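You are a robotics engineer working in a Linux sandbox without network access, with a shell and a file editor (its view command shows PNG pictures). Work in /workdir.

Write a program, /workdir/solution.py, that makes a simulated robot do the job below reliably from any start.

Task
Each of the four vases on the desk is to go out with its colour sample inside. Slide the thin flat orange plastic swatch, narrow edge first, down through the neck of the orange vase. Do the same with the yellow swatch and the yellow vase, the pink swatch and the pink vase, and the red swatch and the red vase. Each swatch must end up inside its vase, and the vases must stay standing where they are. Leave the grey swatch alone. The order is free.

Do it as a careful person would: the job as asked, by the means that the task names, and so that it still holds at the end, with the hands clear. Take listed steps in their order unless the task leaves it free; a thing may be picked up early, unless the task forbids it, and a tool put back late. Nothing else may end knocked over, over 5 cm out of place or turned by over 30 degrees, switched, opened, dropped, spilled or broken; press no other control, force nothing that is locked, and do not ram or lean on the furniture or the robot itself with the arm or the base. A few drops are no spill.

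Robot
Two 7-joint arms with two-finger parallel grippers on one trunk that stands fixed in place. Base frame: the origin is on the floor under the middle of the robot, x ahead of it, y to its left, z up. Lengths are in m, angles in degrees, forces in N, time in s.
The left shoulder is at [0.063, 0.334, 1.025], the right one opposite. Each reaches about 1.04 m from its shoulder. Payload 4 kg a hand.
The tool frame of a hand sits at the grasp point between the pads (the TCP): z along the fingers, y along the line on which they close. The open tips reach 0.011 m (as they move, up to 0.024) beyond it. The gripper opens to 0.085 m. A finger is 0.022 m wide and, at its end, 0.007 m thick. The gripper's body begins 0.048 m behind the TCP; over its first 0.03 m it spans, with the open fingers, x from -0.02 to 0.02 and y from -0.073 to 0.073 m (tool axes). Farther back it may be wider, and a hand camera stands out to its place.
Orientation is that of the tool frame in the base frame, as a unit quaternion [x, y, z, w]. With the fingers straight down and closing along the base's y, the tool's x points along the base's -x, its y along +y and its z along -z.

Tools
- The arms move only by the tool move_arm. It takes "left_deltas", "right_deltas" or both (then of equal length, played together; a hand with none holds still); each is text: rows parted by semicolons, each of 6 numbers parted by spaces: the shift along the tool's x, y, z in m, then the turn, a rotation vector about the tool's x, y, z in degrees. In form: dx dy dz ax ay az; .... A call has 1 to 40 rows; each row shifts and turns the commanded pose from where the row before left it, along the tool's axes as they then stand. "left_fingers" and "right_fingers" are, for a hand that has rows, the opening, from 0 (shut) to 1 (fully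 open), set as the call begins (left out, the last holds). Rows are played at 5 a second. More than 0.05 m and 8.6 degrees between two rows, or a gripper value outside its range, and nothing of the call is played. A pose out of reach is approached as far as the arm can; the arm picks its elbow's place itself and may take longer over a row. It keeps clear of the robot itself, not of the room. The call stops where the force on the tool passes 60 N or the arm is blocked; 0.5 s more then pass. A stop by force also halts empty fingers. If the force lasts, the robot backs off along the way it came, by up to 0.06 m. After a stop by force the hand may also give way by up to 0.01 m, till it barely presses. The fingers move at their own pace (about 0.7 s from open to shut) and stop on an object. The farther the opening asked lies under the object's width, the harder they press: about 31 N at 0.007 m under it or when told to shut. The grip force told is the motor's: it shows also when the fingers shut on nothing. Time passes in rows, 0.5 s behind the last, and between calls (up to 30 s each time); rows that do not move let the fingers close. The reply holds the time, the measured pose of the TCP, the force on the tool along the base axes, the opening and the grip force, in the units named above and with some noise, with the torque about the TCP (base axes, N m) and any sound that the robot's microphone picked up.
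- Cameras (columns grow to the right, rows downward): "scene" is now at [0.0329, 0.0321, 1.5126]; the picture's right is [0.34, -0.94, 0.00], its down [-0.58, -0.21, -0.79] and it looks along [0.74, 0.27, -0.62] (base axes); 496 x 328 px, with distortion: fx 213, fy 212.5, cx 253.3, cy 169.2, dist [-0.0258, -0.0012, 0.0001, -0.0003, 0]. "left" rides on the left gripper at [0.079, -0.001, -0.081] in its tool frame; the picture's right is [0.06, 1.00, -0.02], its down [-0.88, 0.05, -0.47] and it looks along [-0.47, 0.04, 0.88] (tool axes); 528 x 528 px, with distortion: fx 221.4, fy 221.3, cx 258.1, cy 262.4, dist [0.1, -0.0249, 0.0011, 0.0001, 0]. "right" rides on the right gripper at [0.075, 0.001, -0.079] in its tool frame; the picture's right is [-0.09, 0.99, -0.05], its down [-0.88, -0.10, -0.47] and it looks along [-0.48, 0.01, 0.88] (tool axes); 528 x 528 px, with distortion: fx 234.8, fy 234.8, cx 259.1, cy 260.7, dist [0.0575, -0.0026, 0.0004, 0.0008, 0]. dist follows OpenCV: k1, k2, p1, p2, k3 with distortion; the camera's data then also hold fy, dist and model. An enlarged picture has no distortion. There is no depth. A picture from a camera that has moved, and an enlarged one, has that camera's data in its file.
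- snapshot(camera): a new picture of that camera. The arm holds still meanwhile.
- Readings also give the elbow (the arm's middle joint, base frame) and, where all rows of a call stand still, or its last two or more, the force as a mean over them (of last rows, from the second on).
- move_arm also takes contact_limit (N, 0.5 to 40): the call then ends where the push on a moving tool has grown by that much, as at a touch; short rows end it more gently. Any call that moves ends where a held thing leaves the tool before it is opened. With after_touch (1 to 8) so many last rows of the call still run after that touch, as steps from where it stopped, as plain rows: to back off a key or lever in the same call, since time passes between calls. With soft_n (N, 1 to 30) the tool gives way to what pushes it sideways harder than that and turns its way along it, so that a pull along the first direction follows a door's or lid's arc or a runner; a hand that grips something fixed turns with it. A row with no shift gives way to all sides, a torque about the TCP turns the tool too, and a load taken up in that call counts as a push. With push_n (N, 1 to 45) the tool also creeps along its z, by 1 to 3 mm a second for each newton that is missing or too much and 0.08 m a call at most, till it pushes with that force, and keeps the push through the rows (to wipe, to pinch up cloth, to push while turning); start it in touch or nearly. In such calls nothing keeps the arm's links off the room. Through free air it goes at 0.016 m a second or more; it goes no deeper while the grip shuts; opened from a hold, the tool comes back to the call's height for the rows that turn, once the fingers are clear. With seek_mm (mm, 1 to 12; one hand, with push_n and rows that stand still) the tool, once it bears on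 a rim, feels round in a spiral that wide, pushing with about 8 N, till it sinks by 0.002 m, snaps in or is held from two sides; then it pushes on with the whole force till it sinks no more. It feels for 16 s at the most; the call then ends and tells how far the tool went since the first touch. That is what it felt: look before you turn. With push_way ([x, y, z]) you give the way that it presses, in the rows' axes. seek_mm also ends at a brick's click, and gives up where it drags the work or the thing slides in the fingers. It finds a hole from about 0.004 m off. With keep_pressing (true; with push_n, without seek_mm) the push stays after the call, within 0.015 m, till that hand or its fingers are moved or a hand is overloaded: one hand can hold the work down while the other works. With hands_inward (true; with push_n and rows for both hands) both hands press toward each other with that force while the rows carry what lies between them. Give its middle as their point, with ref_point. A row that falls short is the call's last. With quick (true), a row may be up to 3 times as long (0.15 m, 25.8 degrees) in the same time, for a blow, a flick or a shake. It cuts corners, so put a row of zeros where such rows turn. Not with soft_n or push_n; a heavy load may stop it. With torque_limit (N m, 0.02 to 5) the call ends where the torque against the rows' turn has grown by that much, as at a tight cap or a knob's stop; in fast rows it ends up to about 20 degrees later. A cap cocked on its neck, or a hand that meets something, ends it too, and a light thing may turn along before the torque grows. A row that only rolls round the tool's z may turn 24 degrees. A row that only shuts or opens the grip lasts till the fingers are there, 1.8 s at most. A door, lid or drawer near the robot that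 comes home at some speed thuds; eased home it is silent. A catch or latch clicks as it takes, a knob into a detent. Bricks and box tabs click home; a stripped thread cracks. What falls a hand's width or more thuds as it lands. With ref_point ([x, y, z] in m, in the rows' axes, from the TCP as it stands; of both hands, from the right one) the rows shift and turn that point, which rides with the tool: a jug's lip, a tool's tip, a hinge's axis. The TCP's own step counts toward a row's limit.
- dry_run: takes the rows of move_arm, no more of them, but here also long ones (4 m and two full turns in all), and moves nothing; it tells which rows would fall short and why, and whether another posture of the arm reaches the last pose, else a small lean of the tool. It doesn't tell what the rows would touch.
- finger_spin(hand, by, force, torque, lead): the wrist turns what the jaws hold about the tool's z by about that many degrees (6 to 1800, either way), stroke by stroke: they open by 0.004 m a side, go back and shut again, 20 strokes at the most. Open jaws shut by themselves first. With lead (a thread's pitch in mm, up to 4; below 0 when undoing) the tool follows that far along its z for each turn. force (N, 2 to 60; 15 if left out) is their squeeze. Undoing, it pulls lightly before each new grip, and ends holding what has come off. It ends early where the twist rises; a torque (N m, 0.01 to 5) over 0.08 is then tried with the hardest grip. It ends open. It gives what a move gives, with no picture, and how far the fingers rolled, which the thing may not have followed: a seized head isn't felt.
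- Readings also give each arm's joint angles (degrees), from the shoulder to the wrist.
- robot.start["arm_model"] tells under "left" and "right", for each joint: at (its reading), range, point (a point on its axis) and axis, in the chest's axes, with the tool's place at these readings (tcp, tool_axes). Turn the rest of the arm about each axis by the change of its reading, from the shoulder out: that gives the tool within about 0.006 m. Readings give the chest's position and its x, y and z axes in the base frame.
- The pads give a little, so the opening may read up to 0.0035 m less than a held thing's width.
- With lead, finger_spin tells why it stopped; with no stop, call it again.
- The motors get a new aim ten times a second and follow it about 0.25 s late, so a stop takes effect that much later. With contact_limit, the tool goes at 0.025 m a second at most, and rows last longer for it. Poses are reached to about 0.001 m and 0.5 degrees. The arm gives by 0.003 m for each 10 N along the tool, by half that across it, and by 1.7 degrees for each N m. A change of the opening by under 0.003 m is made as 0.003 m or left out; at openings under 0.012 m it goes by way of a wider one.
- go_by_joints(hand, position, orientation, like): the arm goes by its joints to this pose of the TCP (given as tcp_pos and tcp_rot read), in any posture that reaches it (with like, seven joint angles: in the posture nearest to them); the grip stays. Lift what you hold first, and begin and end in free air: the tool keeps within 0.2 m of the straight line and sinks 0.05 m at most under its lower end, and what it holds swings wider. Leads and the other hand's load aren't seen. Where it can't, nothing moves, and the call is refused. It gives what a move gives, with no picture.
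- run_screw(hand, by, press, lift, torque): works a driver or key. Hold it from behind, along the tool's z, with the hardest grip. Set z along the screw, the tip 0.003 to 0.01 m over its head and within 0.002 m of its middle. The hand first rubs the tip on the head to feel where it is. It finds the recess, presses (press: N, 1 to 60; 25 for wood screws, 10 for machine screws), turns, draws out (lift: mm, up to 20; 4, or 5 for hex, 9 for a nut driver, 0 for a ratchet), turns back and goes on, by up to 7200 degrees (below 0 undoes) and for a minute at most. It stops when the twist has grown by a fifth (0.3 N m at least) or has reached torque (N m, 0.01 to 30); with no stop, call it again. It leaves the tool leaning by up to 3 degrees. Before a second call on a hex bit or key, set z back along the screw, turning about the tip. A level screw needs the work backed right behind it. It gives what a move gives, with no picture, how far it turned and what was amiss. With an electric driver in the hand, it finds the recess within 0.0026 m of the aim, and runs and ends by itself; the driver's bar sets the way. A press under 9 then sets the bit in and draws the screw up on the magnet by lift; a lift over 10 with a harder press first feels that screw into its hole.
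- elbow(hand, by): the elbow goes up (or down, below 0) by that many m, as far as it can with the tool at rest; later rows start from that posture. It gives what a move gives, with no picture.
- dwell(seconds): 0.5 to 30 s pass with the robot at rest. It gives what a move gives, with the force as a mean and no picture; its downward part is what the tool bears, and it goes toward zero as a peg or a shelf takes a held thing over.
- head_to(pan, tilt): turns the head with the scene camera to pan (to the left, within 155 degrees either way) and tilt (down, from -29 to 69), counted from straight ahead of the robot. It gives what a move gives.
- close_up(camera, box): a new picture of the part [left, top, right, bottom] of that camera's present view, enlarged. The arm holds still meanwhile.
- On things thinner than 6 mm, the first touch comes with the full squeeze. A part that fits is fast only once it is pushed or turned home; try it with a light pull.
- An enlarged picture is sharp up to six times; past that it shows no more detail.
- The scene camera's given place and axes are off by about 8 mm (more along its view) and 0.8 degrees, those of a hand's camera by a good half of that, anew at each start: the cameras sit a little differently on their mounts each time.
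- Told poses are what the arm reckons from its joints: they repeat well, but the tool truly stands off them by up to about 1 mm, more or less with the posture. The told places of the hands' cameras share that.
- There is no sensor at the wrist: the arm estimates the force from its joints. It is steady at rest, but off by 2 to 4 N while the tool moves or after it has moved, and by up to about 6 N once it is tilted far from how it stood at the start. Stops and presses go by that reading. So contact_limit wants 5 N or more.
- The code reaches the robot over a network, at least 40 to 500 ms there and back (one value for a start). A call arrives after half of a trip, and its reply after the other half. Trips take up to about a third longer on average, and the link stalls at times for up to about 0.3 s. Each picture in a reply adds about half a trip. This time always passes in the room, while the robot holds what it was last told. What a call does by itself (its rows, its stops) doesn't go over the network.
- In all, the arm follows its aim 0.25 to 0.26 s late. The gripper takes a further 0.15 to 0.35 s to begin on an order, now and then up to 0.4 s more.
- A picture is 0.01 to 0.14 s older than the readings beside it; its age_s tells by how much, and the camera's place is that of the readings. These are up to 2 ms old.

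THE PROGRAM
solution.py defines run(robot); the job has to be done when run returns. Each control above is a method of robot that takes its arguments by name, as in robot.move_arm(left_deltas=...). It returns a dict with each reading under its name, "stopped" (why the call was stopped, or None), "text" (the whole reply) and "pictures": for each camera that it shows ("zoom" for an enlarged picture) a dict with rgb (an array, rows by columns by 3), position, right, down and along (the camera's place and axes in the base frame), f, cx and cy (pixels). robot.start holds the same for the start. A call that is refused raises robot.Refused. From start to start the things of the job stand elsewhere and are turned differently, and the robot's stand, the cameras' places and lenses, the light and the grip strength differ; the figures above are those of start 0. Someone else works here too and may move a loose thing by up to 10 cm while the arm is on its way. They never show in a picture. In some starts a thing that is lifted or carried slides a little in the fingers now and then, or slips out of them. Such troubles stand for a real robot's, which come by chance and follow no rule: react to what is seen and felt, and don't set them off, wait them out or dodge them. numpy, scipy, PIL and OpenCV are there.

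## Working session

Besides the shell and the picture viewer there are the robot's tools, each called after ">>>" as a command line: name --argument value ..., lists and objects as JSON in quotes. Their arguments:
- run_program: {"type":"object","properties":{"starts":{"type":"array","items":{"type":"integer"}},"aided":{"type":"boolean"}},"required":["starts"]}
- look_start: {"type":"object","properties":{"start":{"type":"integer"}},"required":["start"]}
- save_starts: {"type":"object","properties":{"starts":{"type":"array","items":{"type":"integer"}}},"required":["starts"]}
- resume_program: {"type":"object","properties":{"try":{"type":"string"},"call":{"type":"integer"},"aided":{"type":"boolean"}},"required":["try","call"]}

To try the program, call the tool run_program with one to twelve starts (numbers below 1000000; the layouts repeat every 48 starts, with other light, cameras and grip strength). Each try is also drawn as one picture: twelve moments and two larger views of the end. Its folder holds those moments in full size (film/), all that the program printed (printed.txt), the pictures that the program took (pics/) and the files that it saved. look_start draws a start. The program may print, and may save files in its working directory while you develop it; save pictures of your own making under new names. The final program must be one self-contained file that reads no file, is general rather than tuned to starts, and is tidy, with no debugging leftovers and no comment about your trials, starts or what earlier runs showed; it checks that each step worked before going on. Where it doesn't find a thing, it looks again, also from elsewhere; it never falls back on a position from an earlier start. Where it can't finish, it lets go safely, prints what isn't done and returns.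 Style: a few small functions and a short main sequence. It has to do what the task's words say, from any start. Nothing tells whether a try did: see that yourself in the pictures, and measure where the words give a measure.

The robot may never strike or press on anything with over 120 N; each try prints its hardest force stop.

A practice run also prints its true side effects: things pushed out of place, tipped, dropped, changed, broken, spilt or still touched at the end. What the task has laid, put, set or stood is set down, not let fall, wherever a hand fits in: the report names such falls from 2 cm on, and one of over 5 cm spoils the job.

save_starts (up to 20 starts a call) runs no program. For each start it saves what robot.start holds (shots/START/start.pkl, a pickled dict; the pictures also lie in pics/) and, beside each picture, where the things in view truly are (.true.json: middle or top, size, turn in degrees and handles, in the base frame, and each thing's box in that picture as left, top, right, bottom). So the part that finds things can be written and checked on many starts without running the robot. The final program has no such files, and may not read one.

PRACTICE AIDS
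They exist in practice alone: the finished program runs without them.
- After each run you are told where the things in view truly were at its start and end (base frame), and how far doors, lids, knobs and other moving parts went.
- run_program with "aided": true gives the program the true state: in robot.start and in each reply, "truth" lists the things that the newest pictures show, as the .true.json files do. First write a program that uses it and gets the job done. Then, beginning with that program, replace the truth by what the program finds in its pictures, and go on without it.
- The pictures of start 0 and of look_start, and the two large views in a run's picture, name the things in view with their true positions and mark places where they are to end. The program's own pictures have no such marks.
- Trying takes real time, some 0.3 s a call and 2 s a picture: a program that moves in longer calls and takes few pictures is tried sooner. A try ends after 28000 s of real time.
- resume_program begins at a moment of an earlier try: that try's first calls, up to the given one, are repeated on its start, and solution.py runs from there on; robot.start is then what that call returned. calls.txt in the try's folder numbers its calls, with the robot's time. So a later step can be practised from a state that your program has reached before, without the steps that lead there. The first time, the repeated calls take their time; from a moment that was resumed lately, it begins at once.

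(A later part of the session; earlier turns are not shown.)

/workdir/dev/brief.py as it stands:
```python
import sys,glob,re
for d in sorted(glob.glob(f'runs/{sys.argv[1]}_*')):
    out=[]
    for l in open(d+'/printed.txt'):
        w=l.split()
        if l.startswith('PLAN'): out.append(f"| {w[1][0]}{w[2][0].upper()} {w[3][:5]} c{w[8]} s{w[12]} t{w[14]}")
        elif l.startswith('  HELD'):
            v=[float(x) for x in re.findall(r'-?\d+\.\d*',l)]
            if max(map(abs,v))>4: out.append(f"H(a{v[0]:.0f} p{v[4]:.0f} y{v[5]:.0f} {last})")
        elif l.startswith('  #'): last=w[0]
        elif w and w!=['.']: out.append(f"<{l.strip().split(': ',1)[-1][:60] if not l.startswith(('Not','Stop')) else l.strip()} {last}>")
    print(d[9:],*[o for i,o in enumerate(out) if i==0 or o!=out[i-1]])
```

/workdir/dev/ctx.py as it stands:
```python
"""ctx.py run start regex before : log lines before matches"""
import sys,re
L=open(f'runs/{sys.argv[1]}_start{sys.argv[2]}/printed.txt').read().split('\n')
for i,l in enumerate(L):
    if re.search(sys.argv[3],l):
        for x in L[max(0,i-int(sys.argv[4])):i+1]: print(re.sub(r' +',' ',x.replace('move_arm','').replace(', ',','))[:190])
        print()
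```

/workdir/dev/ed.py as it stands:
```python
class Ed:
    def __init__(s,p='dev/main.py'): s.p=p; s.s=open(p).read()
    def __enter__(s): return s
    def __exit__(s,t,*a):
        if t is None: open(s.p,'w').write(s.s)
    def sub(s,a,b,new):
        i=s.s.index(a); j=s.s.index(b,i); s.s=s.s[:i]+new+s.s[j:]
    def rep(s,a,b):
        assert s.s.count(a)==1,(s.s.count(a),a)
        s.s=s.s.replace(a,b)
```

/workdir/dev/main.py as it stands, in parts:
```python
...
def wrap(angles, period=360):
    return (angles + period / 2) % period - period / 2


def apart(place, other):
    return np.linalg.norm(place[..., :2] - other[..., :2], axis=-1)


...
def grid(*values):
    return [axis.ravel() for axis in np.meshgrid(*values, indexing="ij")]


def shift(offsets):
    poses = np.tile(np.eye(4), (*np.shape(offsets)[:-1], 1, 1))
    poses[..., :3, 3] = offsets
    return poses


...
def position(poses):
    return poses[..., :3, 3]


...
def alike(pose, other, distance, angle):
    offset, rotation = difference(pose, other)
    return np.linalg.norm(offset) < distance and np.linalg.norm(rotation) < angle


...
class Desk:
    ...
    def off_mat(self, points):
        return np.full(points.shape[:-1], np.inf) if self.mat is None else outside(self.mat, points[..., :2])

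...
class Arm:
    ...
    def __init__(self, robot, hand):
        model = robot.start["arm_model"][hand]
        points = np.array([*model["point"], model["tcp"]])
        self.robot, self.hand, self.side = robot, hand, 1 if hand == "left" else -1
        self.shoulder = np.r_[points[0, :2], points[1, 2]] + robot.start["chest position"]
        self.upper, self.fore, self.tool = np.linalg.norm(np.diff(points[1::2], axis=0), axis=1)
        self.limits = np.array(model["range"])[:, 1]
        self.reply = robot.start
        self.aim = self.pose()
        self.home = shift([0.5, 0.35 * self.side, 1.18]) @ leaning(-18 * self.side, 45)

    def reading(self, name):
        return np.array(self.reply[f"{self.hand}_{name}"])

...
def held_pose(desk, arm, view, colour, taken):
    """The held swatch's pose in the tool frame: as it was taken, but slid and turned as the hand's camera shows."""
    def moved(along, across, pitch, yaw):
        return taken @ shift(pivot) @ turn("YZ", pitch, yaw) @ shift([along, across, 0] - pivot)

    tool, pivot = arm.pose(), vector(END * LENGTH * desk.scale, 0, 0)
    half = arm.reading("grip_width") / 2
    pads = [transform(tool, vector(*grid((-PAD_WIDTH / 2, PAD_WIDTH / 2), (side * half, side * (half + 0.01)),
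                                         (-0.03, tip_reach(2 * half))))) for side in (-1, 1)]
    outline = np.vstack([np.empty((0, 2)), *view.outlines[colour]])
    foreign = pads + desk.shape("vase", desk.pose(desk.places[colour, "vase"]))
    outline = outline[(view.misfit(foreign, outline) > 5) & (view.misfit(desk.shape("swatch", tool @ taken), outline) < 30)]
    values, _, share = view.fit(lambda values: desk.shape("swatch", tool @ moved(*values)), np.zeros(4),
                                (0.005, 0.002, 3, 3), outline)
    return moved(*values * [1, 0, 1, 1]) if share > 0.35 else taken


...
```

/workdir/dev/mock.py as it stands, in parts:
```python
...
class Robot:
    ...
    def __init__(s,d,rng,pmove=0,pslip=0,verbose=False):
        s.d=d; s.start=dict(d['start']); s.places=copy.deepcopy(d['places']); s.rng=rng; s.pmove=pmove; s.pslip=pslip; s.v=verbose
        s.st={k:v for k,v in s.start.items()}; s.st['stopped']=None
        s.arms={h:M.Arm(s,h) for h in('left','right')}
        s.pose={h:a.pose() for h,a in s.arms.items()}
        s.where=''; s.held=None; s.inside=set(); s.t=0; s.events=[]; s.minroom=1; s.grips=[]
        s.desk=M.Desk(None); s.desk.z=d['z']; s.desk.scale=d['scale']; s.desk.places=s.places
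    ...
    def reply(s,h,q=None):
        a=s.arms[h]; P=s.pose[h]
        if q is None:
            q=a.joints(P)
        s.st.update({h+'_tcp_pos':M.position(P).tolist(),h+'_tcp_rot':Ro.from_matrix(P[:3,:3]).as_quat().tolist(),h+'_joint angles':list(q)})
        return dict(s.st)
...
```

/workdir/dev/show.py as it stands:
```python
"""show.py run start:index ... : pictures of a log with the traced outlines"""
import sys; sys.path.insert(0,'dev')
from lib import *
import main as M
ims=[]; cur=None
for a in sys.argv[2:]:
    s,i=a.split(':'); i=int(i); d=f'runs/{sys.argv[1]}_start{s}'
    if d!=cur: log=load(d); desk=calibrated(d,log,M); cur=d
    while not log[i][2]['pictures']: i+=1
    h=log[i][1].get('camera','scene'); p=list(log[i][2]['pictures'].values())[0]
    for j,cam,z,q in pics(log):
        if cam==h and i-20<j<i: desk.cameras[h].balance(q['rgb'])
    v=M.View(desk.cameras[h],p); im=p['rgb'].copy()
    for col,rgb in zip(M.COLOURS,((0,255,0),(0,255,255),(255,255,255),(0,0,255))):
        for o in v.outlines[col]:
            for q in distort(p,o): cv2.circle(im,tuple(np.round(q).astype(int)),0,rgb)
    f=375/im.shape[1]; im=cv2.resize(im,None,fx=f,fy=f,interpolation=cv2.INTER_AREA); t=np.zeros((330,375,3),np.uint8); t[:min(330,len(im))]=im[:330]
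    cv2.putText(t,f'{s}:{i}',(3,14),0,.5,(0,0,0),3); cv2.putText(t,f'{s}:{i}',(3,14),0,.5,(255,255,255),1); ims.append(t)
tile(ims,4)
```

View /tmp/m.png

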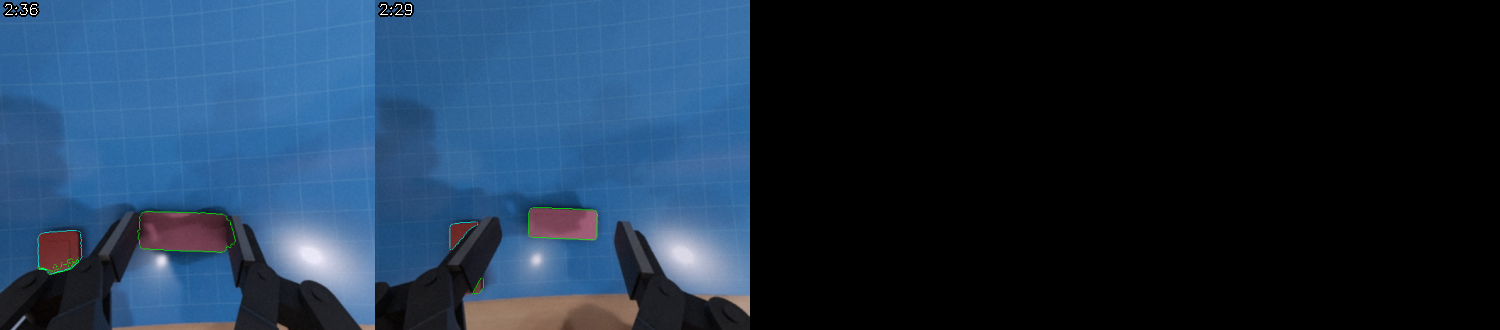

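```bash
cd /workdir && grep "PLAN red" runs/012_start5/printed.txt runs/012_start14/printed.txt | cut -d: -f2-; python3 dev/ctx.py 012 5 "PLAN red left slide.*cost 19.9" 14 | cut -c1-130; python3 dev/show.py 012 5:56 5:60 5:63
```

```text
PLAN red left slide_swatch 0.885 0.266 -17 cost 19.7 heading 30 skew 47 tilt 35
PLAN red left slide_swatch 0.883 0.266 -17 cost 19.9 heading 15 skew 32 tilt 25
PLAN red left slide_swatch 0.883 0.264 -17 cost 21.5 heading 0 skew 17 tilt 25
PLAN red left slide_swatch 0.882 0.263 -17 cost 22.3 heading 15 skew 32 tilt 25
PLAN red left slide_swatch 0.882 0.262 -17 cost 22.1 heading 15 skew 32 tilt 20
PLAN red left shift_swatch 0.887 0.28 -17 cost 16.1 heading -37 skew -20 tilt 27
PLAN red left shift_swatch 0.895 0.286 -22 cost 11.6 heading -22 skew 0 tilt 27
PLAN red left insert 0.895 0.166 -25 cost 0.3 heading -25 skew 0 tilt 25
PLAN red left slide_swatch 0.812 0.497 69 cost 17.9 heading 45 skew -24 tilt 20
PLAN red left slide_swatch 0.8 0.477 68 cost 18.0 heading 75 skew 7 tilt 40
PLAN red left insert 0.808 0.458 68 cost 4.9 heading 68 skew 0 tilt 30
 #52 t=123.5 l [0.6005,0.1583,1.0288] [ 32 18 26 97 -29 40 78] w 0.0847 F [-1.4,0.0,0.8] n 25 
 #54 t=127.5 l [0.6954,0.0954,1.0247] [ 46 43 48 62 -29 65 -5] w 0.0847 F [-1.0,0.0,0.3] n 13 
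PLAN red left slide_swatch 0.885 0.266 -17 cost 19.7 heading 30 skew 47 tilt 35
 #56 t=135.7 l [0.8955,0.2668,0.9156] [ 24 70 56 30 -33 61 -33] w 0.0847 F [-2.2,-0.9,1.5] n 13 
 #59 t=138.6 l [0.8954,0.2667,0.9157] [ 24 70 56 31 -33 61 -33] w 0.0 F [-2.2,-1.0,1.8] n 2 
 #60 t=140.7 l [0.903,0.2652,0.7735] [ 25 80 55 35 -36 49 -35] w 0.0 F [-1.7,-0.2,-0.9] n 8 
 #63 t=142.4 l [0.9027,0.2646,0.7737] [ 25 80 55 35 -36 49 -35] w 0.0 F [-1.5,0.2,-0.6] n 2 
 #64 t=144.0 l [0.9038,0.2649,0.7486] [ 24 82 54 34 -36 47 -36] w 0.0 F [-1.6,0.5,0.3] n 5 
 #65 t=144.9 l [0.9038,0.265,0.7465] [ 24 83 54 34 -36 47 -36] w 0.0 F [-1.7,0.3,0.4] n 2 
 #66 t=147.0 l [0.905,0.2639,0.7432] [ 24 83 54 33 -35 47 -37] w 0.0 F [-2.2,0.3,-0.2] n 22 stopped in row 8 (left hand): the forc
 #67 t=148.1 l [0.9038,0.264,0.7432] [ 25 83 55 34 -35 47 -37] w 0.0 F [-2.8,0.6,0.1] n 2 
 #68 t=151.4 l [0.8861,0.2064,0.7401] [ 30 83 55 34 -34 48 -42] w 0.0 F [-1.3,0.6,0.2] n 14 
 #69 t=153.2 l [0.8796,0.2085,0.9161] [ 29 70 58 30 -32 64 -38] w 0.0 F [0.5,-0.2,0.2] n 6 
 #70 t=155.5 l [0.8801,0.2077,0.9157] [ 29 70 58 30 -32 64 -38] w 0.0853 F [-0.3,-0.6,0.2] n 2 
PLAN red left slide_swatch 0.883 0.266 -17 cost 19.9 heading 15 skew 32 tilt 25
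```

```bash
cd /workdir && export OMP_NUM_THREADS=1 && cp dev/main.py dev/main_v2c.py && cat > /tmp/e.py <<'E'
from ed import Ed
with Ed() as e:
    e.rep("""        self.reply = robot.start
        self.aim = self.pose()
""","""        self.reply = robot.start
""")
    e.rep("""    def pose(self):
        pose = shift(self.reading("tcp_pos"))""","""    @property
    def pose(self):
        pose = shift(self.reading("tcp_pos"))""")
    e.rep("""as_quat().tolist())
        self.aim = self.pose()
""","""as_quat().tolist())
""")
    e.rep("""        rows = []
        for start, end in zip([self.aim, *path], path):""","""        rows, tolerance = [], 0.004 + 0.02 * np.linalg.norm(position(path[-1] - self.pose))
        for start, end in zip([self.pose, *path], path):""")
    e.rep("""        arrived = not self.reply["stopped"] and alike(self.pose(), path[-1], 0.005, 2)
        self.aim = path[-1] if arrived else self.pose()
        return arrived
""","""        return not self.reply["stopped"] and alike(self.pose, path[-1], tolerance, 2)
""")
    e.rep("""    uneven = (pads_on_mat[..., 0] != pads_on_mat[..., 1]) & (desk.off_mat(places[..., None, :]) > -0.004)
""","""    on_mat = desk.off_mat(places[..., None, :]) < -0.004
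    uneven = (pads_on_mat[..., 0] != pads_on_mat[..., 1]) & ~on_mat
""")
    e.rep("abs(offset) + 6 * slant ** 2)","abs(offset) + (10 + 20 * on_mat) * slant ** 2)")
    e.rep("""    best = np.argsort(costs)[:80]
    start, places = desk.places[colour, "swatch"], places[best]
    held = np.linalg.inv(grip.pose) @ desk.pose(start)
    turns = wrap(places[:, 2] - start[2], 180)
""","""    best, bias = grid(np.argsort(costs)[:150], (-25, 25))
    start, places = desk.places[colour, "swatch"], places[best]
    held = np.linalg.inv(grip.pose) @ desk.pose(start)
    turns = wrap(places[:, 2] - start[2] - bias, 180) + bias  # about a quarter turn may go either way round
""")
    e.rep("""        contacts = [(top, 0.003, 8 * on_mat + 60 * apart(top, place)) for top in tops]  # a swatch clings to the mat
""","""        contacts = [(top, 0.003, clinging + 60 * apart(top, place)) for top in tops]
""")
    e.rep("""    heading, tilt = grid(np.arange(-180, 180, 15), np.arange(-20, 51, 5))
""","""    clinging = 8 * on_mat * (1 + sum(apart(position(tried), place) < 0.04 for tried in desk.tried))
    heading, tilt = grid(np.arange(-180, 180, 15), np.arange(-20, 51, 5))
""")
E
PYTHONPATH=dev python3 /tmp/e.py; sed -i 's/arm\.aim/arm.pose/g; s/self\.aim/self.pose/g; s/arm\.pose()/arm.pose/g' dev/main.py; sed -i 's/h:a\.pose() for/h:a.pose for/' dev/mock.py; grep -n "pose()" dev/main.py; grep -n "\.aim" dev/*.py | grep -v main_v | head; (time python3 dev/mock.py - "[0]") 2>&1 | cut -c1-200
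```

```text
226:        local = transform(np.linalg.inv(self.pose()), points)
230:        return unit(vector(*pixels.T, self.f) @ self.pose()[:3, :3].T)
234:        origin, rays = position(self.pose()), self.rays(pixels)
dev/t8.py:20:            p = shift((position(arm.aim - grip.pose)[2] - 0.002) * UP) @ grip.pose
dev/t8.py:23:            arm.follow(shift(0.02 * UP) @ arm.aim)
dev/t8.py:26:        arm.follow(descents(desk, arm, arm.aim)[0]); arm.set_jaws(FULL_OPENING)
0 17 4 t 290 cpu 2 room 20 p0 r0 o0 y0 |  [] 
0 0 4 t 357 cpu 6 room 21 p0 r0 o0 o0 y90 y0 |  [] 
0 10 4 t 350 cpu 4 room 18 p0 r0 r0 o0 y0 y0 |  [] 
0 12 4 t 394 cpu 10 room 13 p90 p0 r90 r0 o0 y0 y0 |  [] 
0 13 4 t 291 cpu 1 room 34 p0 r0 o0 y0 |  [] 
0 14 4 t 420 cpu 19 room 8 p0 rP r10 r0 o0 o0 y0 y0 |  [] 
0 18 4 t 410 cpu 15 room 14 p0 p0 r20 r0 o0 yP y0 y0 |  [] 
0 20 4 t 326 cpu 3 room 27 p0 r0 r0 o0 y0 |  [] 
0 22 4 t 349 cpu 8 room 10 p0 r0 r0 o0 yP y0 |  [] 
0 24 4 t 329 cpu 3 room 21 p0 r0 o0 y0 y0 |  [] 
0 28 4 t 396 cpu 7 room 13 p90 p0 r90 r0 o90 o0 y0 |  [] 
0 3 4 t 322 cpu 3 room 14 p0 r0 r0 o0 y0 |  [] 
0 8 4 t 355 cpu 5 room 19 p0 r90 r0 o0 y90 y0 |  [] 
0 1 4 t 353 cpu 5 room 23 p20 p0 r0 o0 y0 y0 |  [] 
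0 2 4 t 319 cpu 2 room 14 p90 p0 r0 o0 y0 |  [] 
0 4 4 t 368 cpu 3 room 15 p90 p0 r0 r0 o0 y0 |  [] 
0 5 4 t 381 cpu 8 room 13 p0 rP r10 r0 o0 y0 y0 |  [] 
17 of 17

real	1m44.839s
user	1m32.734s
sys	0m2.739s
```

```bash
cd /workdir && cat dev/main.py dev/rec.py > solution.py && python3 -c "import solution"
```

```text
(no output)
```

>>> run_program --starts '[6,7,9,11,15,16,17,19,20,21,23,24]' --aided true

```text
start 6: the program ran to its end; ended at 534 s after 284 calls; force stops 0; side effects: none; picture: runs/013_start6/film.png
truly, at the start (base frame, m): colour swatch middle [0.775, -0.186, 0.8], turned -140.0 degrees; printed vase middle [0.669, -0.317, 0.869], turned 70.0 degrees; colour swatch middle [0.774, -0.354, 0.8], turned 17.0 degrees; printed vase middle [0.568, -0.108, 0.869], turned -170.0 degrees; colour swatch middle [0.83, 0.29, 0.803], turned -28.0 degrees; printed vase middle [0.556, 0.177, 0.869], turned -151.0 degrees; colour swatch middle [0.815, 0.388, 0.803], turned -101.0 degrees; printed vase middle [0.684, 0.354, 0.869], turned 93.0 degrees
truly, at the end (base frame, m): colour swatch middle [0.671, -0.312, 0.83], turned 47.0 degrees; printed vase middle [0.668, -0.316, 0.869], turned 70.0 degrees; colour swatch middle [0.568, -0.109, 0.84], turned 92.0 degrees; printed vase middle [0.568, -0.108, 0.869], turned -170.0 degrees; colour swatch middle [0.691, 0.189, 0.814], turned -63.0 degrees; printed vase middle [0.556, 0.177, 0.869], turned -151.0 degrees; printed vase middle [0.685, 0.354, 0.869], turned 93.0 degrees
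                                                                                                                                                                                                                                                                                                                                                                                                                                                                                                                                                                                                                                                                                                                                                                                                                                                                                                                                                                                                                                                                                                                                                                                                                                                                                                                                                                                                                                                                                                                                                                                                                                                                                                                                                                                                                                                                                                                                                                                                                                                                                                                                                                                                                                                                                                                                                                                                                                                                                                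                                                                                                  .

start 7: the program ran to its end; ended at 431 s after 211 calls; force stops 0; side effects: none; picture: runs/013_start7/film.png
truly, at the start (base frame, m): colour swatch middle [0.868, -0.239, 0.791], turned -16.0 degrees; printed vase middle [0.726, -0.325, 0.853], turned 18.0 degrees; colour swatch middle [0.852, -0.365, 0.791], turned 146.0 degrees; printed vase middle [0.684, -0.124, 0.853], turned -85.0 degrees; colour swatch middle [0.862, 0.297, 0.794], turned 48.0 degrees; printed vase middle [0.637, 0.171, 0.853], turned 23.0 degrees; colour swatch middle [0.861, 0.385, 0.794], turned 125.0 degrees; printed vase middle [0.724, 0.387, 0.853], turned -51.0 degrees
truly, at the end (base frame, m): printed vase middle [0.725, -0.326, 0.853], turned 18.0 degrees; printed vase middle [0.685, -0.123, 0.853], turned -85.0 degrees; colour swatch middle [0.629, 0.163, 0.826], turned 57.0 degrees; printed vase middle [0.637, 0.171, 0.853], turned 23.0 degrees; colour swatch middle [0.729, 0.38, 0.825], turned -87.0 degrees; printed vase middle [0.725, 0.388, 0.853], turned -51.0 degrees
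                                                                                                                                                                                                                                                                                                                                                                                                                                                                                                                                                                                                                                                                                                                                                                                                                                                                                                                                                                                                                                                                                                                                                                                                                                                                                                                                                                                                                                                                                                                                                                                                                                                                                                                                                                                                                                                                                                                                                                                                                                                                                                                                                                                                                                                                                                                                                                                                                                                                                                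                                                                                                  .

start 9: the program ran to its end; ended at 416 s after 211 calls; force stops 0; side effects: none; picture: runs/013_start9/film.png
truly, at the start (base frame, m): colour swatch middle [0.913, -0.183, 0.8], turned -40.0 degrees; printed vase middle [0.733, -0.24, 0.865], turned -142.0 degrees; colour swatch middle [0.866, -0.305, 0.8], turned 168.0 degrees; printed vase middle [0.754, -0.06, 0.865], turned 162.0 degrees; colour swatch middle [0.881, 0.33, 0.803], turned 95.0 degrees; printed vase middle [0.622, 0.23, 0.865], turned -2.0 degrees; colour swatch middle [0.841, 0.496, 0.803], turned -3.0 degrees; printed vase middle [0.682, 0.453, 0.865], turned -125.0 degrees
truly, at the end (base frame, m): printed vase middle [0.732, -0.24, 0.865], turned -142.0 degrees; printed vase middle [0.754, -0.061, 0.865], turned 162.0 degrees; printed vase middle [0.622, 0.23, 0.865], turned -2.0 degrees; colour swatch middle [0.674, 0.467, 0.837], turned -53.0 degrees; printed vase middle [0.682, 0.455, 0.865], turned -125.0 degrees
                                                                                                                                                                                                                                                                                                                                                                                                                                                                                                                                                                                                                                                                                                                                                                                                                                                                                                                                                                                                                                                                                                                                                                                                                                                                                             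                                                                                                                                                                                                                                                                                                                                                                                                                                                                                                                                                                                                                                                                                                                                                                                                                                                                                                                                                                                                                                                                                                                                                                                                                                                                                                     .

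start 11: the program ran to its end; ended at 409 s after 211 calls; force stops 0; side effects: none; picture: runs/013_start11/film.png
truly, at the start (base frame, m): colour swatch middle [0.77, -0.24, 0.697], turned -152.0 degrees; printed vase middle [0.649, -0.288, 0.754], turned 2.0 degrees; colour swatch middle [0.718, -0.378, 0.697], turned 24.0 degrees; printed vase middle [0.61, -0.101, 0.754], turned -160.0 degrees; colour swatch middle [0.835, 0.242, 0.7], turned 158.0 degrees; printed vase middle [0.688, 0.167, 0.754], turned -42.0 degrees; colour swatch middle [0.825, 0.334, 0.7], turned 147.0 degrees; printed vase middle [0.733, 0.342, 0.754], turned 112.0 degrees
truly, at the end (base frame, m): printed vase middle [0.648, -0.287, 0.754], turned 2.0 degrees; printed vase middle [0.61, -0.101, 0.754], turned -160.0 degrees; printed vase middle [0.688, 0.167, 0.754], turned -42.0 degrees; colour swatch middle [0.743, 0.348, 0.73], turned -13.0 degrees; printed vase middle [0.734, 0.343, 0.754], turned 112.0 degrees
truly, parts that move: upper file drawer slides from 0 (shut) to 318 (open) mm: 0 at the start, 0 to 0 on the way, 0 at the end
                                                                                                                                                                                                                                                                                                                                                                                                                                                                                                                                                                                                                                                                                                                                                                                                                                                                                                                                                                                                                                                                                                                                                                                                                                                                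                                                                                                                                                                                                                                                                                                                                                                                                                                                                                                                                                                                                                                                                                                                                                                                                                                                                                                                                                                                                                                                                                                                                                                                                                                                                                                                                  .

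start 15: the program ran to its end; ended at 392 s after 202 calls; force stops 0; side effects: none; picture: runs/013_start15/film.png
truly, at the start (base frame, m): colour swatch middle [0.91, -0.308, 0.772], turned 160.0 degrees; printed vase middle [0.785, -0.421, 0.833], turned 163.0 degrees; colour swatch middle [0.898, -0.428, 0.772], turned -6.0 degrees; printed vase middle [0.731, -0.189, 0.833], turned -31.0 degrees; colour swatch middle [0.827, 0.239, 0.775], turned 35.0 degrees; printed vase middle [0.66, 0.078, 0.833], turned 102.0 degrees; colour swatch middle [0.811, 0.364, 0.775], turned 123.0 degrees; printed vase middle [0.668, 0.328, 0.833], turned 179.0 degrees
truly, at the end (base frame, m): printed vase middle [0.785, -0.421, 0.833], turned 163.0 degrees; printed vase middle [0.733, -0.189, 0.833], turned -32.0 degrees; printed vase middle [0.662, 0.078, 0.833], turned 102.0 degrees; colour swatch middle [0.665, 0.329, 0.801], turned 169.0 degrees; printed vase middle [0.668, 0.328, 0.833], turned 179.0 degrees
truly, parts that move: top white drawer slides from 0 (shut) to 370 (open) mm: 38 at the start, 38 to 38 on the way, 38 at the end; filament printer door turns from 0 (shut) to 100 (open) degrees: 0 at the start, 0 to 0 on the way, 0 at the end
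                                                                                                                                                                                                                                                                                                                                                                                                                                                                                                                                                                                                                                                                                                                                                                                                                                                                                                                                                                                                                                                                                                                                                                                                                                                                                                                                                                                                                                                                                                                                                                                                                                                                                                                                                                                                                                                                                                                                                                                                                                                                                                                                                                                                                                                                                                                                                                                                                                                                                                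                                                                                                  .

start 16: the program ran to its end; ended at 411 s after 204 calls; force stops 0; side effects: none; picture: runs/013_start16/film.png
truly, at the start (base frame, m): colour swatch middle [0.851, -0.238, 0.788], turned 8.0 degrees; printed vase middle [0.766, -0.427, 0.851], turned -158.0 degrees; colour swatch middle [0.874, -0.343, 0.788], turned 122.0 degrees; printed vase middle [0.636, -0.104, 0.851], turned 89.0 degrees; colour swatch middle [0.865, 0.302, 0.791], turned -168.0 degrees; printed vase middle [0.663, 0.187, 0.851], turned 59.0 degrees; colour swatch middle [0.849, 0.4, 0.791], turned 48.0 degrees; printed vase middle [0.708, 0.385, 0.851], turned -71.0 degrees
truly, at the end (base frame, m): printed vase middle [0.764, -0.426, 0.851], turned -158.0 degrees; printed vase middle [0.636, -0.104, 0.851], turned 89.0 degrees; colour swatch middle [0.66, 0.182, 0.815], turned -98.0 degrees; printed vase middle [0.661, 0.186, 0.851], turned 59.0 degrees; colour swatch middle [0.71, 0.381, 0.815], turned 132.0 degrees; printed vase middle [0.707, 0.384, 0.851], turned -70.0 degrees
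                                                                                                                                                                                                                                                                                                                                                                                                                                                                                                                                                                                                                                                                                                                                                                                                                                                                                                                                                                                                                                                                                                                                                                                                                                                                                                                                                                                                                                                                                                                                                                                                                                                                                                                                                                                                                                                                                                                                                                                                                                                                                                                                                                                                                                                                                                                                                                                                                                                                                                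                                                                                                  .

start 17: the program ran to its end; ended at 314 s after 156 calls; force stops 0; side effects: none; picture: runs/013_start17/film.png
truly, at the start (base frame, m): colour swatch middle [0.834, -0.134, 0.691], turned -2.0 degrees; printed vase middle [0.695, -0.254, 0.748], turned 69.0 degrees; colour swatch middle [0.818, -0.228, 0.691], turned 45.0 degrees; printed vase middle [0.625, -0.027, 0.748], turned 23.0 degrees; colour swatch middle [0.831, 0.334, 0.694], turned -156.0 degrees; printed vase middle [0.665, 0.23, 0.748], turned 166.0 degrees; colour swatch middle [0.807, 0.417, 0.694], turned 33.0 degrees; printed vase middle [0.675, 0.384, 0.748], turned 106.0 degrees
truly, at the end (base frame, m): colour swatch middle [0.702, -0.255, 0.721], turned -177.0 degrees; printed vase middle [0.694, -0.256, 0.748], turned 69.0 degrees; printed vase middle [0.624, -0.029, 0.748], turned 23.0 degrees; colour swatch middle [0.662, 0.229, 0.724], turned -160.0 degrees; printed vase middle [0.665, 0.23, 0.748], turned 166.0 degrees; colour swatch middle [0.667, 0.389, 0.723], turned -28.0 degrees; printed vase middle [0.675, 0.384, 0.748], turned 106.0 degrees
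                                                                                                                                                                                                                                                                                                                                                                                                                                                                                                                                                                                                                                                                                                                                                                                                                                                                                                                                                                                                                                                                                                                                                                                                                                                                                                                                                                                                                                                                                                                                                                                                                                                                                                                                                                                                                                                                                                                                                                                                                                                                                                                                                                                                                                                                                                                                                                                                                                                                                                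                                                                                                  .

start 19: the program ran to its end; ended at 463 s after 237 calls; force stops 0; side effects: none; picture: runs/013_start19/film.png
truly, at the start (base frame, m): colour swatch middle [0.749, -0.124, 0.728], turned 66.0 degrees; printed vase middle [0.717, -0.221, 0.785], turned -81.0 degrees; colour swatch middle [0.791, -0.223, 0.728], turned 77.0 degrees; printed vase middle [0.65, 0.007, 0.785], turned 55.0 degrees; colour swatch middle [0.775, 0.37, 0.73], turned 32.0 degrees; printed vase middle [0.632, 0.27, 0.785], turned -157.0 degrees; colour swatch middle [0.747, 0.471, 0.73], turned -168.0 degrees; printed vase middle [0.64, 0.402, 0.785], turned -4.0 degrees
truly, at the end (base frame, m): colour swatch middle [0.724, -0.211, 0.761], turned -128.0 degrees; printed vase middle [0.717, -0.221, 0.785], turned -81.0 degrees; colour swatch middle [0.647, 0.005, 0.754], turned 23.0 degrees; printed vase middle [0.65, 0.007, 0.785], turned 55.0 degrees; printed vase middle [0.632, 0.27, 0.785], turned -157.0 degrees; printed vase middle [0.639, 0.402, 0.785], turned -4.0 degrees
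truly, parts that move: upper file drawer slides from 0 (shut) to 323 (open) mm: 0 at the start, 0 to 0 on the way, 0 at the end
                                                                                                                                                                                                                                                                                                                                                                                                                                                                                                                                                                                                                                                                                                                                                                                                                                                                                                                                                                                                                                                                                                                                                                                                                                                                                                                                                                                                                                                                                                                                                                                                                                                                                                                                                                                                                                                                                                                                                                                                                                                                                                                                                                                                                                                                                                                                                               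                                                                                                                                                                                                                                   .

start 20: the program ran to its end; ended at 360 s after 178 calls; force stops 0; side effects: none; picture: runs/013_start20/film.png
truly, at the start (base frame, m): colour swatch middle [0.829, -0.145, 0.71], turned 13.0 degrees; printed vase middle [0.686, -0.206, 0.77], turned -9.0 degrees; colour swatch middle [0.768, -0.307, 0.71], turned -138.0 degrees; printed vase middle [0.673, -0.046, 0.77], turned 79.0 degrees; colour swatch middle [0.816, 0.36, 0.713], turned 24.0 degrees; printed vase middle [0.64, 0.246, 0.77], turned 175.0 degrees; colour swatch middle [0.792, 0.422, 0.713], turned 21.0 degrees; printed vase middle [0.673, 0.389, 0.77], turned 16.0 degrees
truly, at the end (base frame, m): printed vase middle [0.684, -0.207, 0.77], turned -9.0 degrees; printed vase middle [0.675, -0.047, 0.77], turned 80.0 degrees; colour swatch middle [0.64, 0.246, 0.745], turned -29.0 degrees; printed vase middle [0.64, 0.246, 0.77], turned 175.0 degrees; colour swatch middle [0.672, 0.384, 0.736], turned 84.0 degrees; printed vase middle [0.672, 0.388, 0.77], turned 16.0 degrees
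truly, parts that move: upper file drawer slides from 0 (shut) to 322 (open) mm: 0 at the start, 0 to 0 on the way, 0 at the end
                                                                                                                                                                                                                                                                                                                                                                                                                                                                                                                                                                                                                                                                                                                                                                                                                                                                                                                                                                                                                                                                                                                                                                                                                                                                                                                                                                                                                                                                                                                                                                                                                                                                                                                                                                                                                                                                                                                                                                                                                                                                                                                                                                                                                                                                                                                                                               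                                                                                                                                                                                                                                   .

start 21: the program ran to its end; ended at 1204 s after 587 calls; force stops 0; side effects: none; picture: runs/013_start21/film.png
truly, at the start (base frame, m): colour swatch middle [0.79, -0.281, 0.716], turned 80.0 degrees; printed vase middle [0.702, -0.368, 0.777], turned 35.0 degrees; colour swatch middle [0.776, -0.458, 0.716], turned 78.0 degrees; printed vase middle [0.607, -0.189, 0.777], turned -60.0 degrees; colour swatch middle [0.901, 0.18, 0.719], turned 172.0 degrees; printed vase middle [0.746, 0.06, 0.777], turned 9.0 degrees; colour swatch middle [0.887, 0.227, 0.719], turned -12.0 degrees; printed vase middle [0.763, 0.307, 0.777], turned -91.0 degrees
truly, at the end (base frame, m): printed vase middle [0.702, -0.368, 0.777], turned 35.0 degrees; colour swatch middle [0.611, -0.187, 0.743], turned -172.0 degrees; printed vase middle [0.607, -0.187, 0.777], turned -60.0 degrees; colour swatch middle [0.746, 0.064, 0.745], turned 109.0 degrees; printed vase middle [0.746, 0.061, 0.777], turned 9.0 degrees; printed vase middle [0.763, 0.31, 0.777], turned -92.0 degrees
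truly, parts that move: top white drawer slides from 0 (shut) to 343 (open) mm: 48.7 at the start, 48.7 to 48.7 on the way, 48.7 at the end; filament printer start button slides from 0 (shut) to 5 (open) mm: -0 at the start, -0 to -0 on the way, -0 at the end; filament printer door turns from 0 (shut) to 100 (open) degrees: 0 at the start, 0 to 0 on the way, 0 at the end
                                                                                                                                                                                                                                                                                                                                                                                                                                                                                                                                                                                                                                                                                                                                                                                                                                                                                                                                                                                                                                                                                                                                                                                                                                                                                                                                                                                                                                                                                                                                                                                                                                                                                                                                                                                                                                                                                                                                                                                                                                                                                                          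                                                                                                                                                                                                                                                                                                                                                                                                                                                                                        .

start 23: the program ran to its end; ended at 576 s after 239 calls; force stops 0; side effects: none; picture: runs/013_start23/film.png
truly, at the start (base frame, m): colour swatch middle [0.847, -0.278, 0.713], turned 9.0 degrees; printed vase middle [0.742, -0.341, 0.773], turned -58.0 degrees; colour swatch middle [0.839, -0.408, 0.713], turned 48.0 degrees; printed vase middle [0.75, -0.142, 0.773], turned -121.0 degrees; colour swatch middle [0.903, 0.206, 0.716], turned 178.0 degrees; printed vase middle [0.651, 0.097, 0.773], turned 49.0 degrees; colour swatch middle [0.874, 0.316, 0.716], turned -106.0 degrees; printed vase middle [0.771, 0.254, 0.773], turned -22.0 degrees
truly, at the end (base frame, m): colour swatch middle [0.744, -0.34, 0.741], turned -159.0 degrees; printed vase middle [0.742, -0.341, 0.773], turned -58.0 degrees; printed vase middle [0.75, -0.142, 0.773], turned -121.0 degrees; printed vase middle [0.65, 0.098, 0.773], turned 49.0 degrees; colour swatch middle [0.771, 0.25, 0.741], turned 79.0 degrees; printed vase middle [0.771, 0.254, 0.773], turned -22.0 degrees
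truly, parts that move: top white drawer slides from 0 (shut) to 341 (open) mm: 27.3 at the start, 27.3 to 27.3 on the way, 27.3 at the end
                                                                                                                                                                                                                                                                                                                                                                                                                                                                                                                                                                                                                                                                                                                                                                                                                                                                                                                                                                                                                                                                                                                                                                                                                                                                                                                                                                                                                                                                                                                                                                                                                                                                                                                                                                                                                                                                                                                                                                                                                                                                                                                                                                                                                                                                                                                                                    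                                                                                                                                                                                                                                              .

start 24: the program ran to its end; ended at 365 s after 189 calls; force stops 0; side effects: none; picture: runs/013_start24/film.png
truly, at the start (base frame, m): colour swatch middle [0.763, -0.325, 0.809], turned -7.0 degrees; printed vase middle [0.63, -0.417, 0.879], turned 3.0 degrees; colour swatch middle [0.748, -0.42, 0.809], turned -156.0 degrees; printed vase middle [0.593, -0.198, 0.879], turned -155.0 degrees; colour swatch middle [0.852, 0.217, 0.813], turned 159.0 degrees; printed vase middle [0.68, 0.105, 0.879], turned -83.0 degrees; printed vase middle [0.692, 0.314, 0.879], turned -54.0 degrees
truly, at the end (base frame, m): colour swatch middle [0.633, -0.415, 0.842], turned -133.0 degrees; printed vase middle [0.63, -0.418, 0.879], turned 3.0 degrees; colour swatch middle [0.594, -0.194, 0.84], turned 93.0 degrees; printed vase middle [0.594, -0.198, 0.879], turned -155.0 degrees; printed vase middle [0.68, 0.105, 0.879], turned -83.0 degrees; colour swatch middle [0.687, 0.318, 0.85], turned -34.0 degrees; printed vase middle [0.691, 0.315, 0.879], turned -54.0 degrees
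                                                                                                                                                                                                                                                                                                                                                                                                                                                                                                                                                                                                                                                                                                                                                                                                                                                                                                                                                                                                                                                                                                                                                                                                                                                                                                                                                                                                                                                                                                                                                                                                                                                                                                                                                                                                                                                                                                                                                                                                                                                                                                                                                                                                                                                                                                                                                                                                                                                                                                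                                                                                                  .
```

```bash
cd /workdir && export OMP_NUM_THREADS=1 && python3 dev/brief.py 013 | cut -c1-1500
```

```text
start11 | pL inser c0.6 s0 t15 | rL shift c7.5 s0 t15 | rL inser c0.5 s0 t20 <things have moved #86> | rL inser c0.8 s0 t15 | oR shift c3.7 s0 t21 | oR inser c0.3 s0 t30 H(a-1 p6 y0 #159) | yR inser c2.5 s0 t35 <All four swatches are in their vases. #211>
start15 | pL inser c0.3 s0 t30 | rL inser c0.3 s0 t25 H(a1 p12 y1 #70) | oR inser c0.3 s0 t30 <things have moved #94> | oR inser c1.5 s0 t40 | yR slide c15.1 s-24 t35 | yR shift c5.1 s0 t27 | yR inser c0.3 s0 t30 H(a1 p5 y-1 #183) <All four swatches are in their vases. #202>
start16 | pL inser c0.3 s0 t30 | rL inser c2.8 s0 t20 | oR inser c0.3 s0 t30 <things have moved #98> | oR inser c0.3 s0 t30 H(a-17 p72 y1 #115) H(a-18 p73 y2 #121) <the swatch could not be lined up with the vase #129> | oR inser c3.3 s0 t30 H(a-19 p76 y0 #146) | yR inser c0.4 s0 t40 <All four swatches are in their vases. #204>
start17 | pL inser c0.3 s0 t30 | rL inser c1.7 s0 t15 H(a1 p-4 y0 #70) | oR inser c0.3 s0 t30 H(a1 p6 y-0 #104) | yR inser c1.2 s0 t15 <All four swatches are in their vases. #156>
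start19 | pL inser c0.8 s0 t15 H(a1 p5 y-1 #37) | rL inser c4.3 s0 t15 H(a0 p2 y9 #70) | oR shift c4.7 s0 t9 | oR inser c0.9 s0 t15 H(a-0 p7 y-0 #126) | yR slide c12.1 s-2 t50 | yR inser c0.3 s0 t30 <the swatch slipped out #178> | yL shift c15.5 s-20 t3 | yL inser c0.3 s0 t25 H(a2 p4 y-1 #218) <All four swatches are in their vases. #237>
start20 | pL inser c0.5 s0 t20 | rL shift c3.9 s0 t18 | rL inser c0.4 s0 t25 H(a1 p6 y0 #92) | oR inser c0.6 s0 t15 | yR inser c0.3 s0 t30 <All four swatches are in their vases. #178>
start21 <the swatch can't be reached where it lies #22> | rL inser c2.0 s0 t20 <the fingers missed the swatch #37> | rL inser c0.7 s0 t30 H(a6 p12 y7 #54) H(a6 p11 y7 #62) H(a6 p11 y7 #70) <the swatch did not go into the neck #83> | rL inser c3.5 s0 t35 H(a-0 p12 y6 #100) H(a-0 p12 y6 #108) H(a-1 p13 y6 #116) <the swatch did not go into the neck #129> | rL inser c4.5 s0 t40 H(a0 p9 y7 #146) | oR inser c1.9 s0 t15 H(a1 p-16 y1 #180) H(a1 p-16 y1 #188) H(a1 p-16 y1 #196) <the swatch did not go into the neck #210> | oR shift c3.9 s0 t21 <the desk was not felt #225> | oR shift c4.6 s-10 t12 <the desk was not felt #240> | oR shift c5.5 s20 t24 <the desk was not felt #255> | yR inser c1.7 s0 t15 H(a2 p-16 y1 #272) <the swatch can't be reached where it lies #289> | oR shift c4.7 s0 t6 | oR shift c3.8 s0 t21 <the desk was not felt #325> | oR shift c4.1 s10 t15 | oR inser c0.6 s0 t15 H(a1 p-15 y2 #364) H(a2 p-16 y2 #372) H(a1 p-17 y2 #380) <the swatch did not go into the neck #393> <the swatch can't be reached where it lies #393> | oR inser c3.6 s0 t15 H(a1 p-16 y1 #410) H(a1 p-17 y2 #418) H(a1 p-17 y1 #426) <the swatch did not go into the neck #439> | oR shift c3.4 s0 t27 | oR inser c0.5 s0 t20 H(a2 p-17 y2 #478) H(a2 p-15 y2 #481) | pL inser c0.3 s0 t25 <things have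 moved #505> | pL inser c0.3 s0 t30 H(a-1 p14 y5 #522) H(a-1 p14 y5 #530) H(a-1 p14 y5 #538) <the swatch did not go into the neck #551> | pL inser c2.8 s0 t45 H(a1 p8 y5 #568) <All four swatches are in their vases. #587>
start23 | pL shift c4.3 s0 t30 | pL inser c0.3 s0 t30 | rL slide c9.3 s61 t45 | rL shift c7.3 s90 t30 | rL inser c0.7 s0 t35 | oR shift c3.9 s0 t21 | oR inser c0.7 s0 t15 | yR inser c0.4 s0 t35 H(a4 p14 y0 #220) <All four swatches are in their vases. #239>
start24 | pL inser c0.4 s0 t25 H(a1 p5 y-0 #37) | rL inser c2.2 s0 t20 <the swatch is not where it was #64> | rL inser c0.8 s0 t40 | oR inser c0.4 s0 t25 | yR shift c4.0 s0 t18 | yR inser c0.4 s0 t20 <All four swatches are in their vases. #189>
start6 | pL inser c1.2 s0 t15 <the swatch slipped out #39> | pL shift c4.1 s0 t15 | pL inser c0.7 s0 t15 <the swatch slipped out #79> | pL shift c3.7 s0 t18 | rL shift c6.5 s90 t15 | rL inser c0.3 s0 t30 | oR inser c0.6 s0 t15 | yR shift c4.2 s0 t18 | yR inser c0.5 s0 t20 | pL inser c0.5 s0 t20 <the swatch slipped out #282> <Not in their vases: pink #284>
start7 | pL inser c0.3 s0 t30 | rL shift c3.8 s90 t24 <things have moved #64> | rL shift c3.6 s90 t42 | rL inser c0.6 s0 t45 | oR inser c0.3 s0 t30 | yR shift c4.0 s0 t24 | yR inser c0.5 s0 t20 <All four swatches are in their vases. #211>
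start9 | pL shift c4.0 s90 t30 | pL inser c0.3 s0 t35 <the swatch is not where it was #53> | pL inser c0.3 s0 t35 | rL inser c0.4 s0 t20 | oR shift c3.9 s10 t39 | oR inser c0.3 s0 t35 | yR inser c2.1 s0 t15 <All four swatches are in their vases. #211>
```

```bash
cd /workdir && export OMP_NUM_THREADS=1 && python3 dev/ctx.py 013 6 "Not in their" 32 | cut -c1-150; cat dev/show.py; cat dev/calib2.py
```

```text
 #236 t=433.4 r [0.5604,-0.1302,0.9641] [-46 57 -57 108 -51 32 -51] w 0.0448 F [-1.3,-0.9,3.3] n 2 ['heard: thud']
 #237 t=435.0 r [0.5599,-0.1303,1.0329] [-47 48 -58 106 -50 39 -60] w 0.0444 F [-1.3,1.3,1.6] n 5 
 #238 t=436.0 r [0.56,-0.1303,1.0326] [-47 48 -58 106 -50 38 -60] w 0.0444 F [-1.3,1.2,1.6] n 2 
 #239 t=437.6 r [0.5599,-0.1302,1.0326] [-47 48 -58 106 -50 39 -60] w 0.0852 F [-1.4,1.2,1.6] n 2 
 #242 t=444.6 r [0.4197,-0.1666,1.1191] [ -81 20 -122 108 26 54 22] w 0.0852 F [0.3,0.6,1.0] n 25 
 #244 t=451.2 r [0.4184,-0.0435,1.1181] [-78 -36 -94 80 -13 77 -93] w 0.0852 F [-1.2,0.5,-0.1] n 25 
 #246 t=455.4 r [0.5138,-0.1056,1.1154] [-109 -20 -121 82 -12 66 -15] w 0.0852 F [-0.4,1.5,1.1] n 13 
PLAN pink left insert 0.711 0.183 -49 cost 0.5 heading -49 skew 0 tilt 20
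 #248 t=459.8 r [0.5003,-0.3505,1.1804] [-131 15 -124 105 -11 44 34] w 0.0852 F [-0.7,1.7,1.8] n 13 
 #249 t=463.0 l [0.6966,0.2009,1.0198] [ 7 38 5 60 -18 69 50] w 0.0852 F [-1.2,-0.1,2.1] n 13 
 #252 t=466.2 l [0.6964,0.2011,1.0203] [ 7 38 5 60 -18 68 50] w 0.0492 F [-1.1,0.1,2.5] n 2 
 #253 t=468.4 l [0.6964,0.2005,0.859] [ 6 46 2 76 -22 46 58] w 0.0492 F [-0.5,0.3,1.4] n 8 
 #256 t=470.7 l [0.6964,0.2005,0.8592] [ 6 46 2 76 -22 46 58] w 0.0492 F [-0.4,0.2,1.3] n 2 
 #257 t=472.3 l [0.6974,0.2011,0.8343] [ 5 48 0 76 -22 43 61] w 0.0492 F [-0.2,-0.5,1.2] n 5 
 #258 t=473.3 l [0.6976,0.2021,0.8317] [ 4 49 0 76 -22 43 61] w 0.0492 F [-1.0,0.0,1.1] n 2 
 #259 t=476.5 l [0.6976,0.2025,0.8217] [ 4 49 0 77 -22 42 61] w 0.0492 F [-1.0,1.0,0.9] n 22 stopped in row 13 (left hand): the force on the tool chan
 #260 t=477.5 l [0.6968,0.2013,0.8236] [ 5 49 0 77 -22 42 61] w 0.0492 F [-1.0,1.3,0.7] n 2 
 #261 t=479.4 l [0.6967,0.2013,0.8237] [ 5 49 0 77 -22 42 61] w 0.0328 F [-0.7,1.2,0.8] n 2 
 #262 t=481.2 l [0.697,0.2013,1.004] [ 6 39 3 62 -17 66 52] w 0.0216 F [-0.8,0.2,1.3] n 6 stopped in row 5 (left hand): the held thing left the tool; 
 #263 t=482.2 l [0.6967,0.201,1.021] [ 6 38 3 60 -17 69 51] w 0.0248 F [-3.1,0.8,0.9] n 2 
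 #264 t=484.0 l [0.6967,0.201,1.0211] [ 6 38 3 60 -17 69 51] w 0.0848 F [-3.2,0.8,0.7] n 2 
 #267 t=491.1 l [0.5499,0.1388,1.1186] [ 67 21 46 80 10 68 -98] w 0.0848 F [-1.1,0.0,1.6] n 25 
 #269 t=497.7 l [0.5494,0.2644,1.1192] [ 16 6 20 95 -22 56 82] w 0.0848 F [-2.5,0.6,2.1] n 25 
 #271 t=501.7 l [0.6446,0.2,1.1142] [ 35 26 34 68 -13 69 -4] w 0.0848 F [-0.3,0.7,1.8] n 13 
 #273 t=506.0 l [0.47,0.2885,1.118] [ 74 -4 49 104 31 64 -106] w 0.0848 F [-1.5,0.0,0.9] n 13 
 #275 t=512.5 l [0.4702,0.413,1.1188] [ 88 -45 64 100 37 71 46] w 0.0848 F [0.0,1.5,1.4] n 25 
 #277 t=516.6 l [0.5645,0.3514,1.1155] [122 -21 106 88 27 65 -18] w 0.0848 F [-1.0,1.4,0.4] n 13 
 #279 t=520.5 l [0.5273,0.099,1.1071] [ 176 -41 96 74 63 102 -114] w 0.0848 F [-2.9,0.8,1.2] n 13 ['left hand out of reach,approached as far as the ar
 #280 t=526.1 l [0.4696,0.1144,1.1185] [150 -53 55 102 70 93 -17] w 0.0848 F [-1.7,-0.3,1.9] n 25 
 #282 t=530.1 l [0.5659,0.0524,1.1157] [175 -47 88 71 70 97 -69] w 0.0848 F [-2.3,0.3,0.4] n 13 
pink: the swatch slipped out
 #284 t=534.4 l [0.5014,0.3483,1.1813] [112 -60 38 106 71 89 -40] w 0.0848 F [-3.2,0.4,1.9] n 13 
Not in their vases: pink

"""show.py run start:index ... : pictures of a log with the traced outlines"""
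import sys; sys.path.insert(0,'dev')
from lib import *
import main as M
ims=[]; cur=None
for a in sys.argv[2:]:
    s,i=a.split(':'); i=int(i); d=f'runs/{sys.argv[1]}_start{s}'
    if d!=cur: log=load(d); desk=calibrated(d,log,M); cur=d
    while not log[i][2]['pictures']: i+=1
    h=log[i][1].get('camera','scene'); p=list(log[i][2]['pictures'].values())[0]
    for j,cam,z,q in pics(log):
        if cam==h and i-20<j<i: desk.cameras[h].balance(q['rgb'])
    v=M.View(desk.cameras[h],p); im=p['rgb'].copy()
    for col,rgb in zip(M.COLOURS,((0,255,0),(0,255,255),(255,255,255),(0,0,255))):
        for o in v.outlines[col]:
            for q in distort(p,o): cv2.circle(im,tuple(np.round(q).astype(int)),0,rgb)
    f=375/im.shape[1]; im=cv2.resize(im,None,fx=f,fy=f,interpolation=cv2.INTER_AREA); t=np.zeros((330,375,3),np.uint8); t[:min(330,len(im))]=im[:330]
    cv2.putText(t,f'{s}:{i}',(3,14),0,.5,(0,0,0),3); cv2.putText(t,f'{s}:{i}',(3,14),0,.5,(255,255,255),1); ims.append(t)
tile(ims,4)
import sys; sys.path.insert(0,'dev')
from lib import *
import main as M
np.set_printoptions(suppress=True,linewidth=200,precision=2)
for d in sys.argv[1:]:
    log=load(d); desk=calibrated(d,log,M)
    T=[t for j in range(0,min(22,len(log))) for t in log[j][2].get('truth') or []]
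    v0=[t for t in T if 'vase' in t['name']][0]
    E={k:min(M.apart(p,np.array(t['centre'])) for t in T if k[1] in t['name'])*1e3 for k,p in desk.places.items()}
    print(d[5:],'z',round((desk.z-v0['foot_top_z'][0])*1e3,1),'rim',round((desk.rim_z()-v0['foot_top_z'][1])*1e3,1),*[f"{k[0][0]}{k[1][0]}{E[k]:.1f}{desk.places[k] if E[k]>10 else ''}" for k in sorted(desk.places,key=lambda k:(k[1],desk.places[k][1]))])
```

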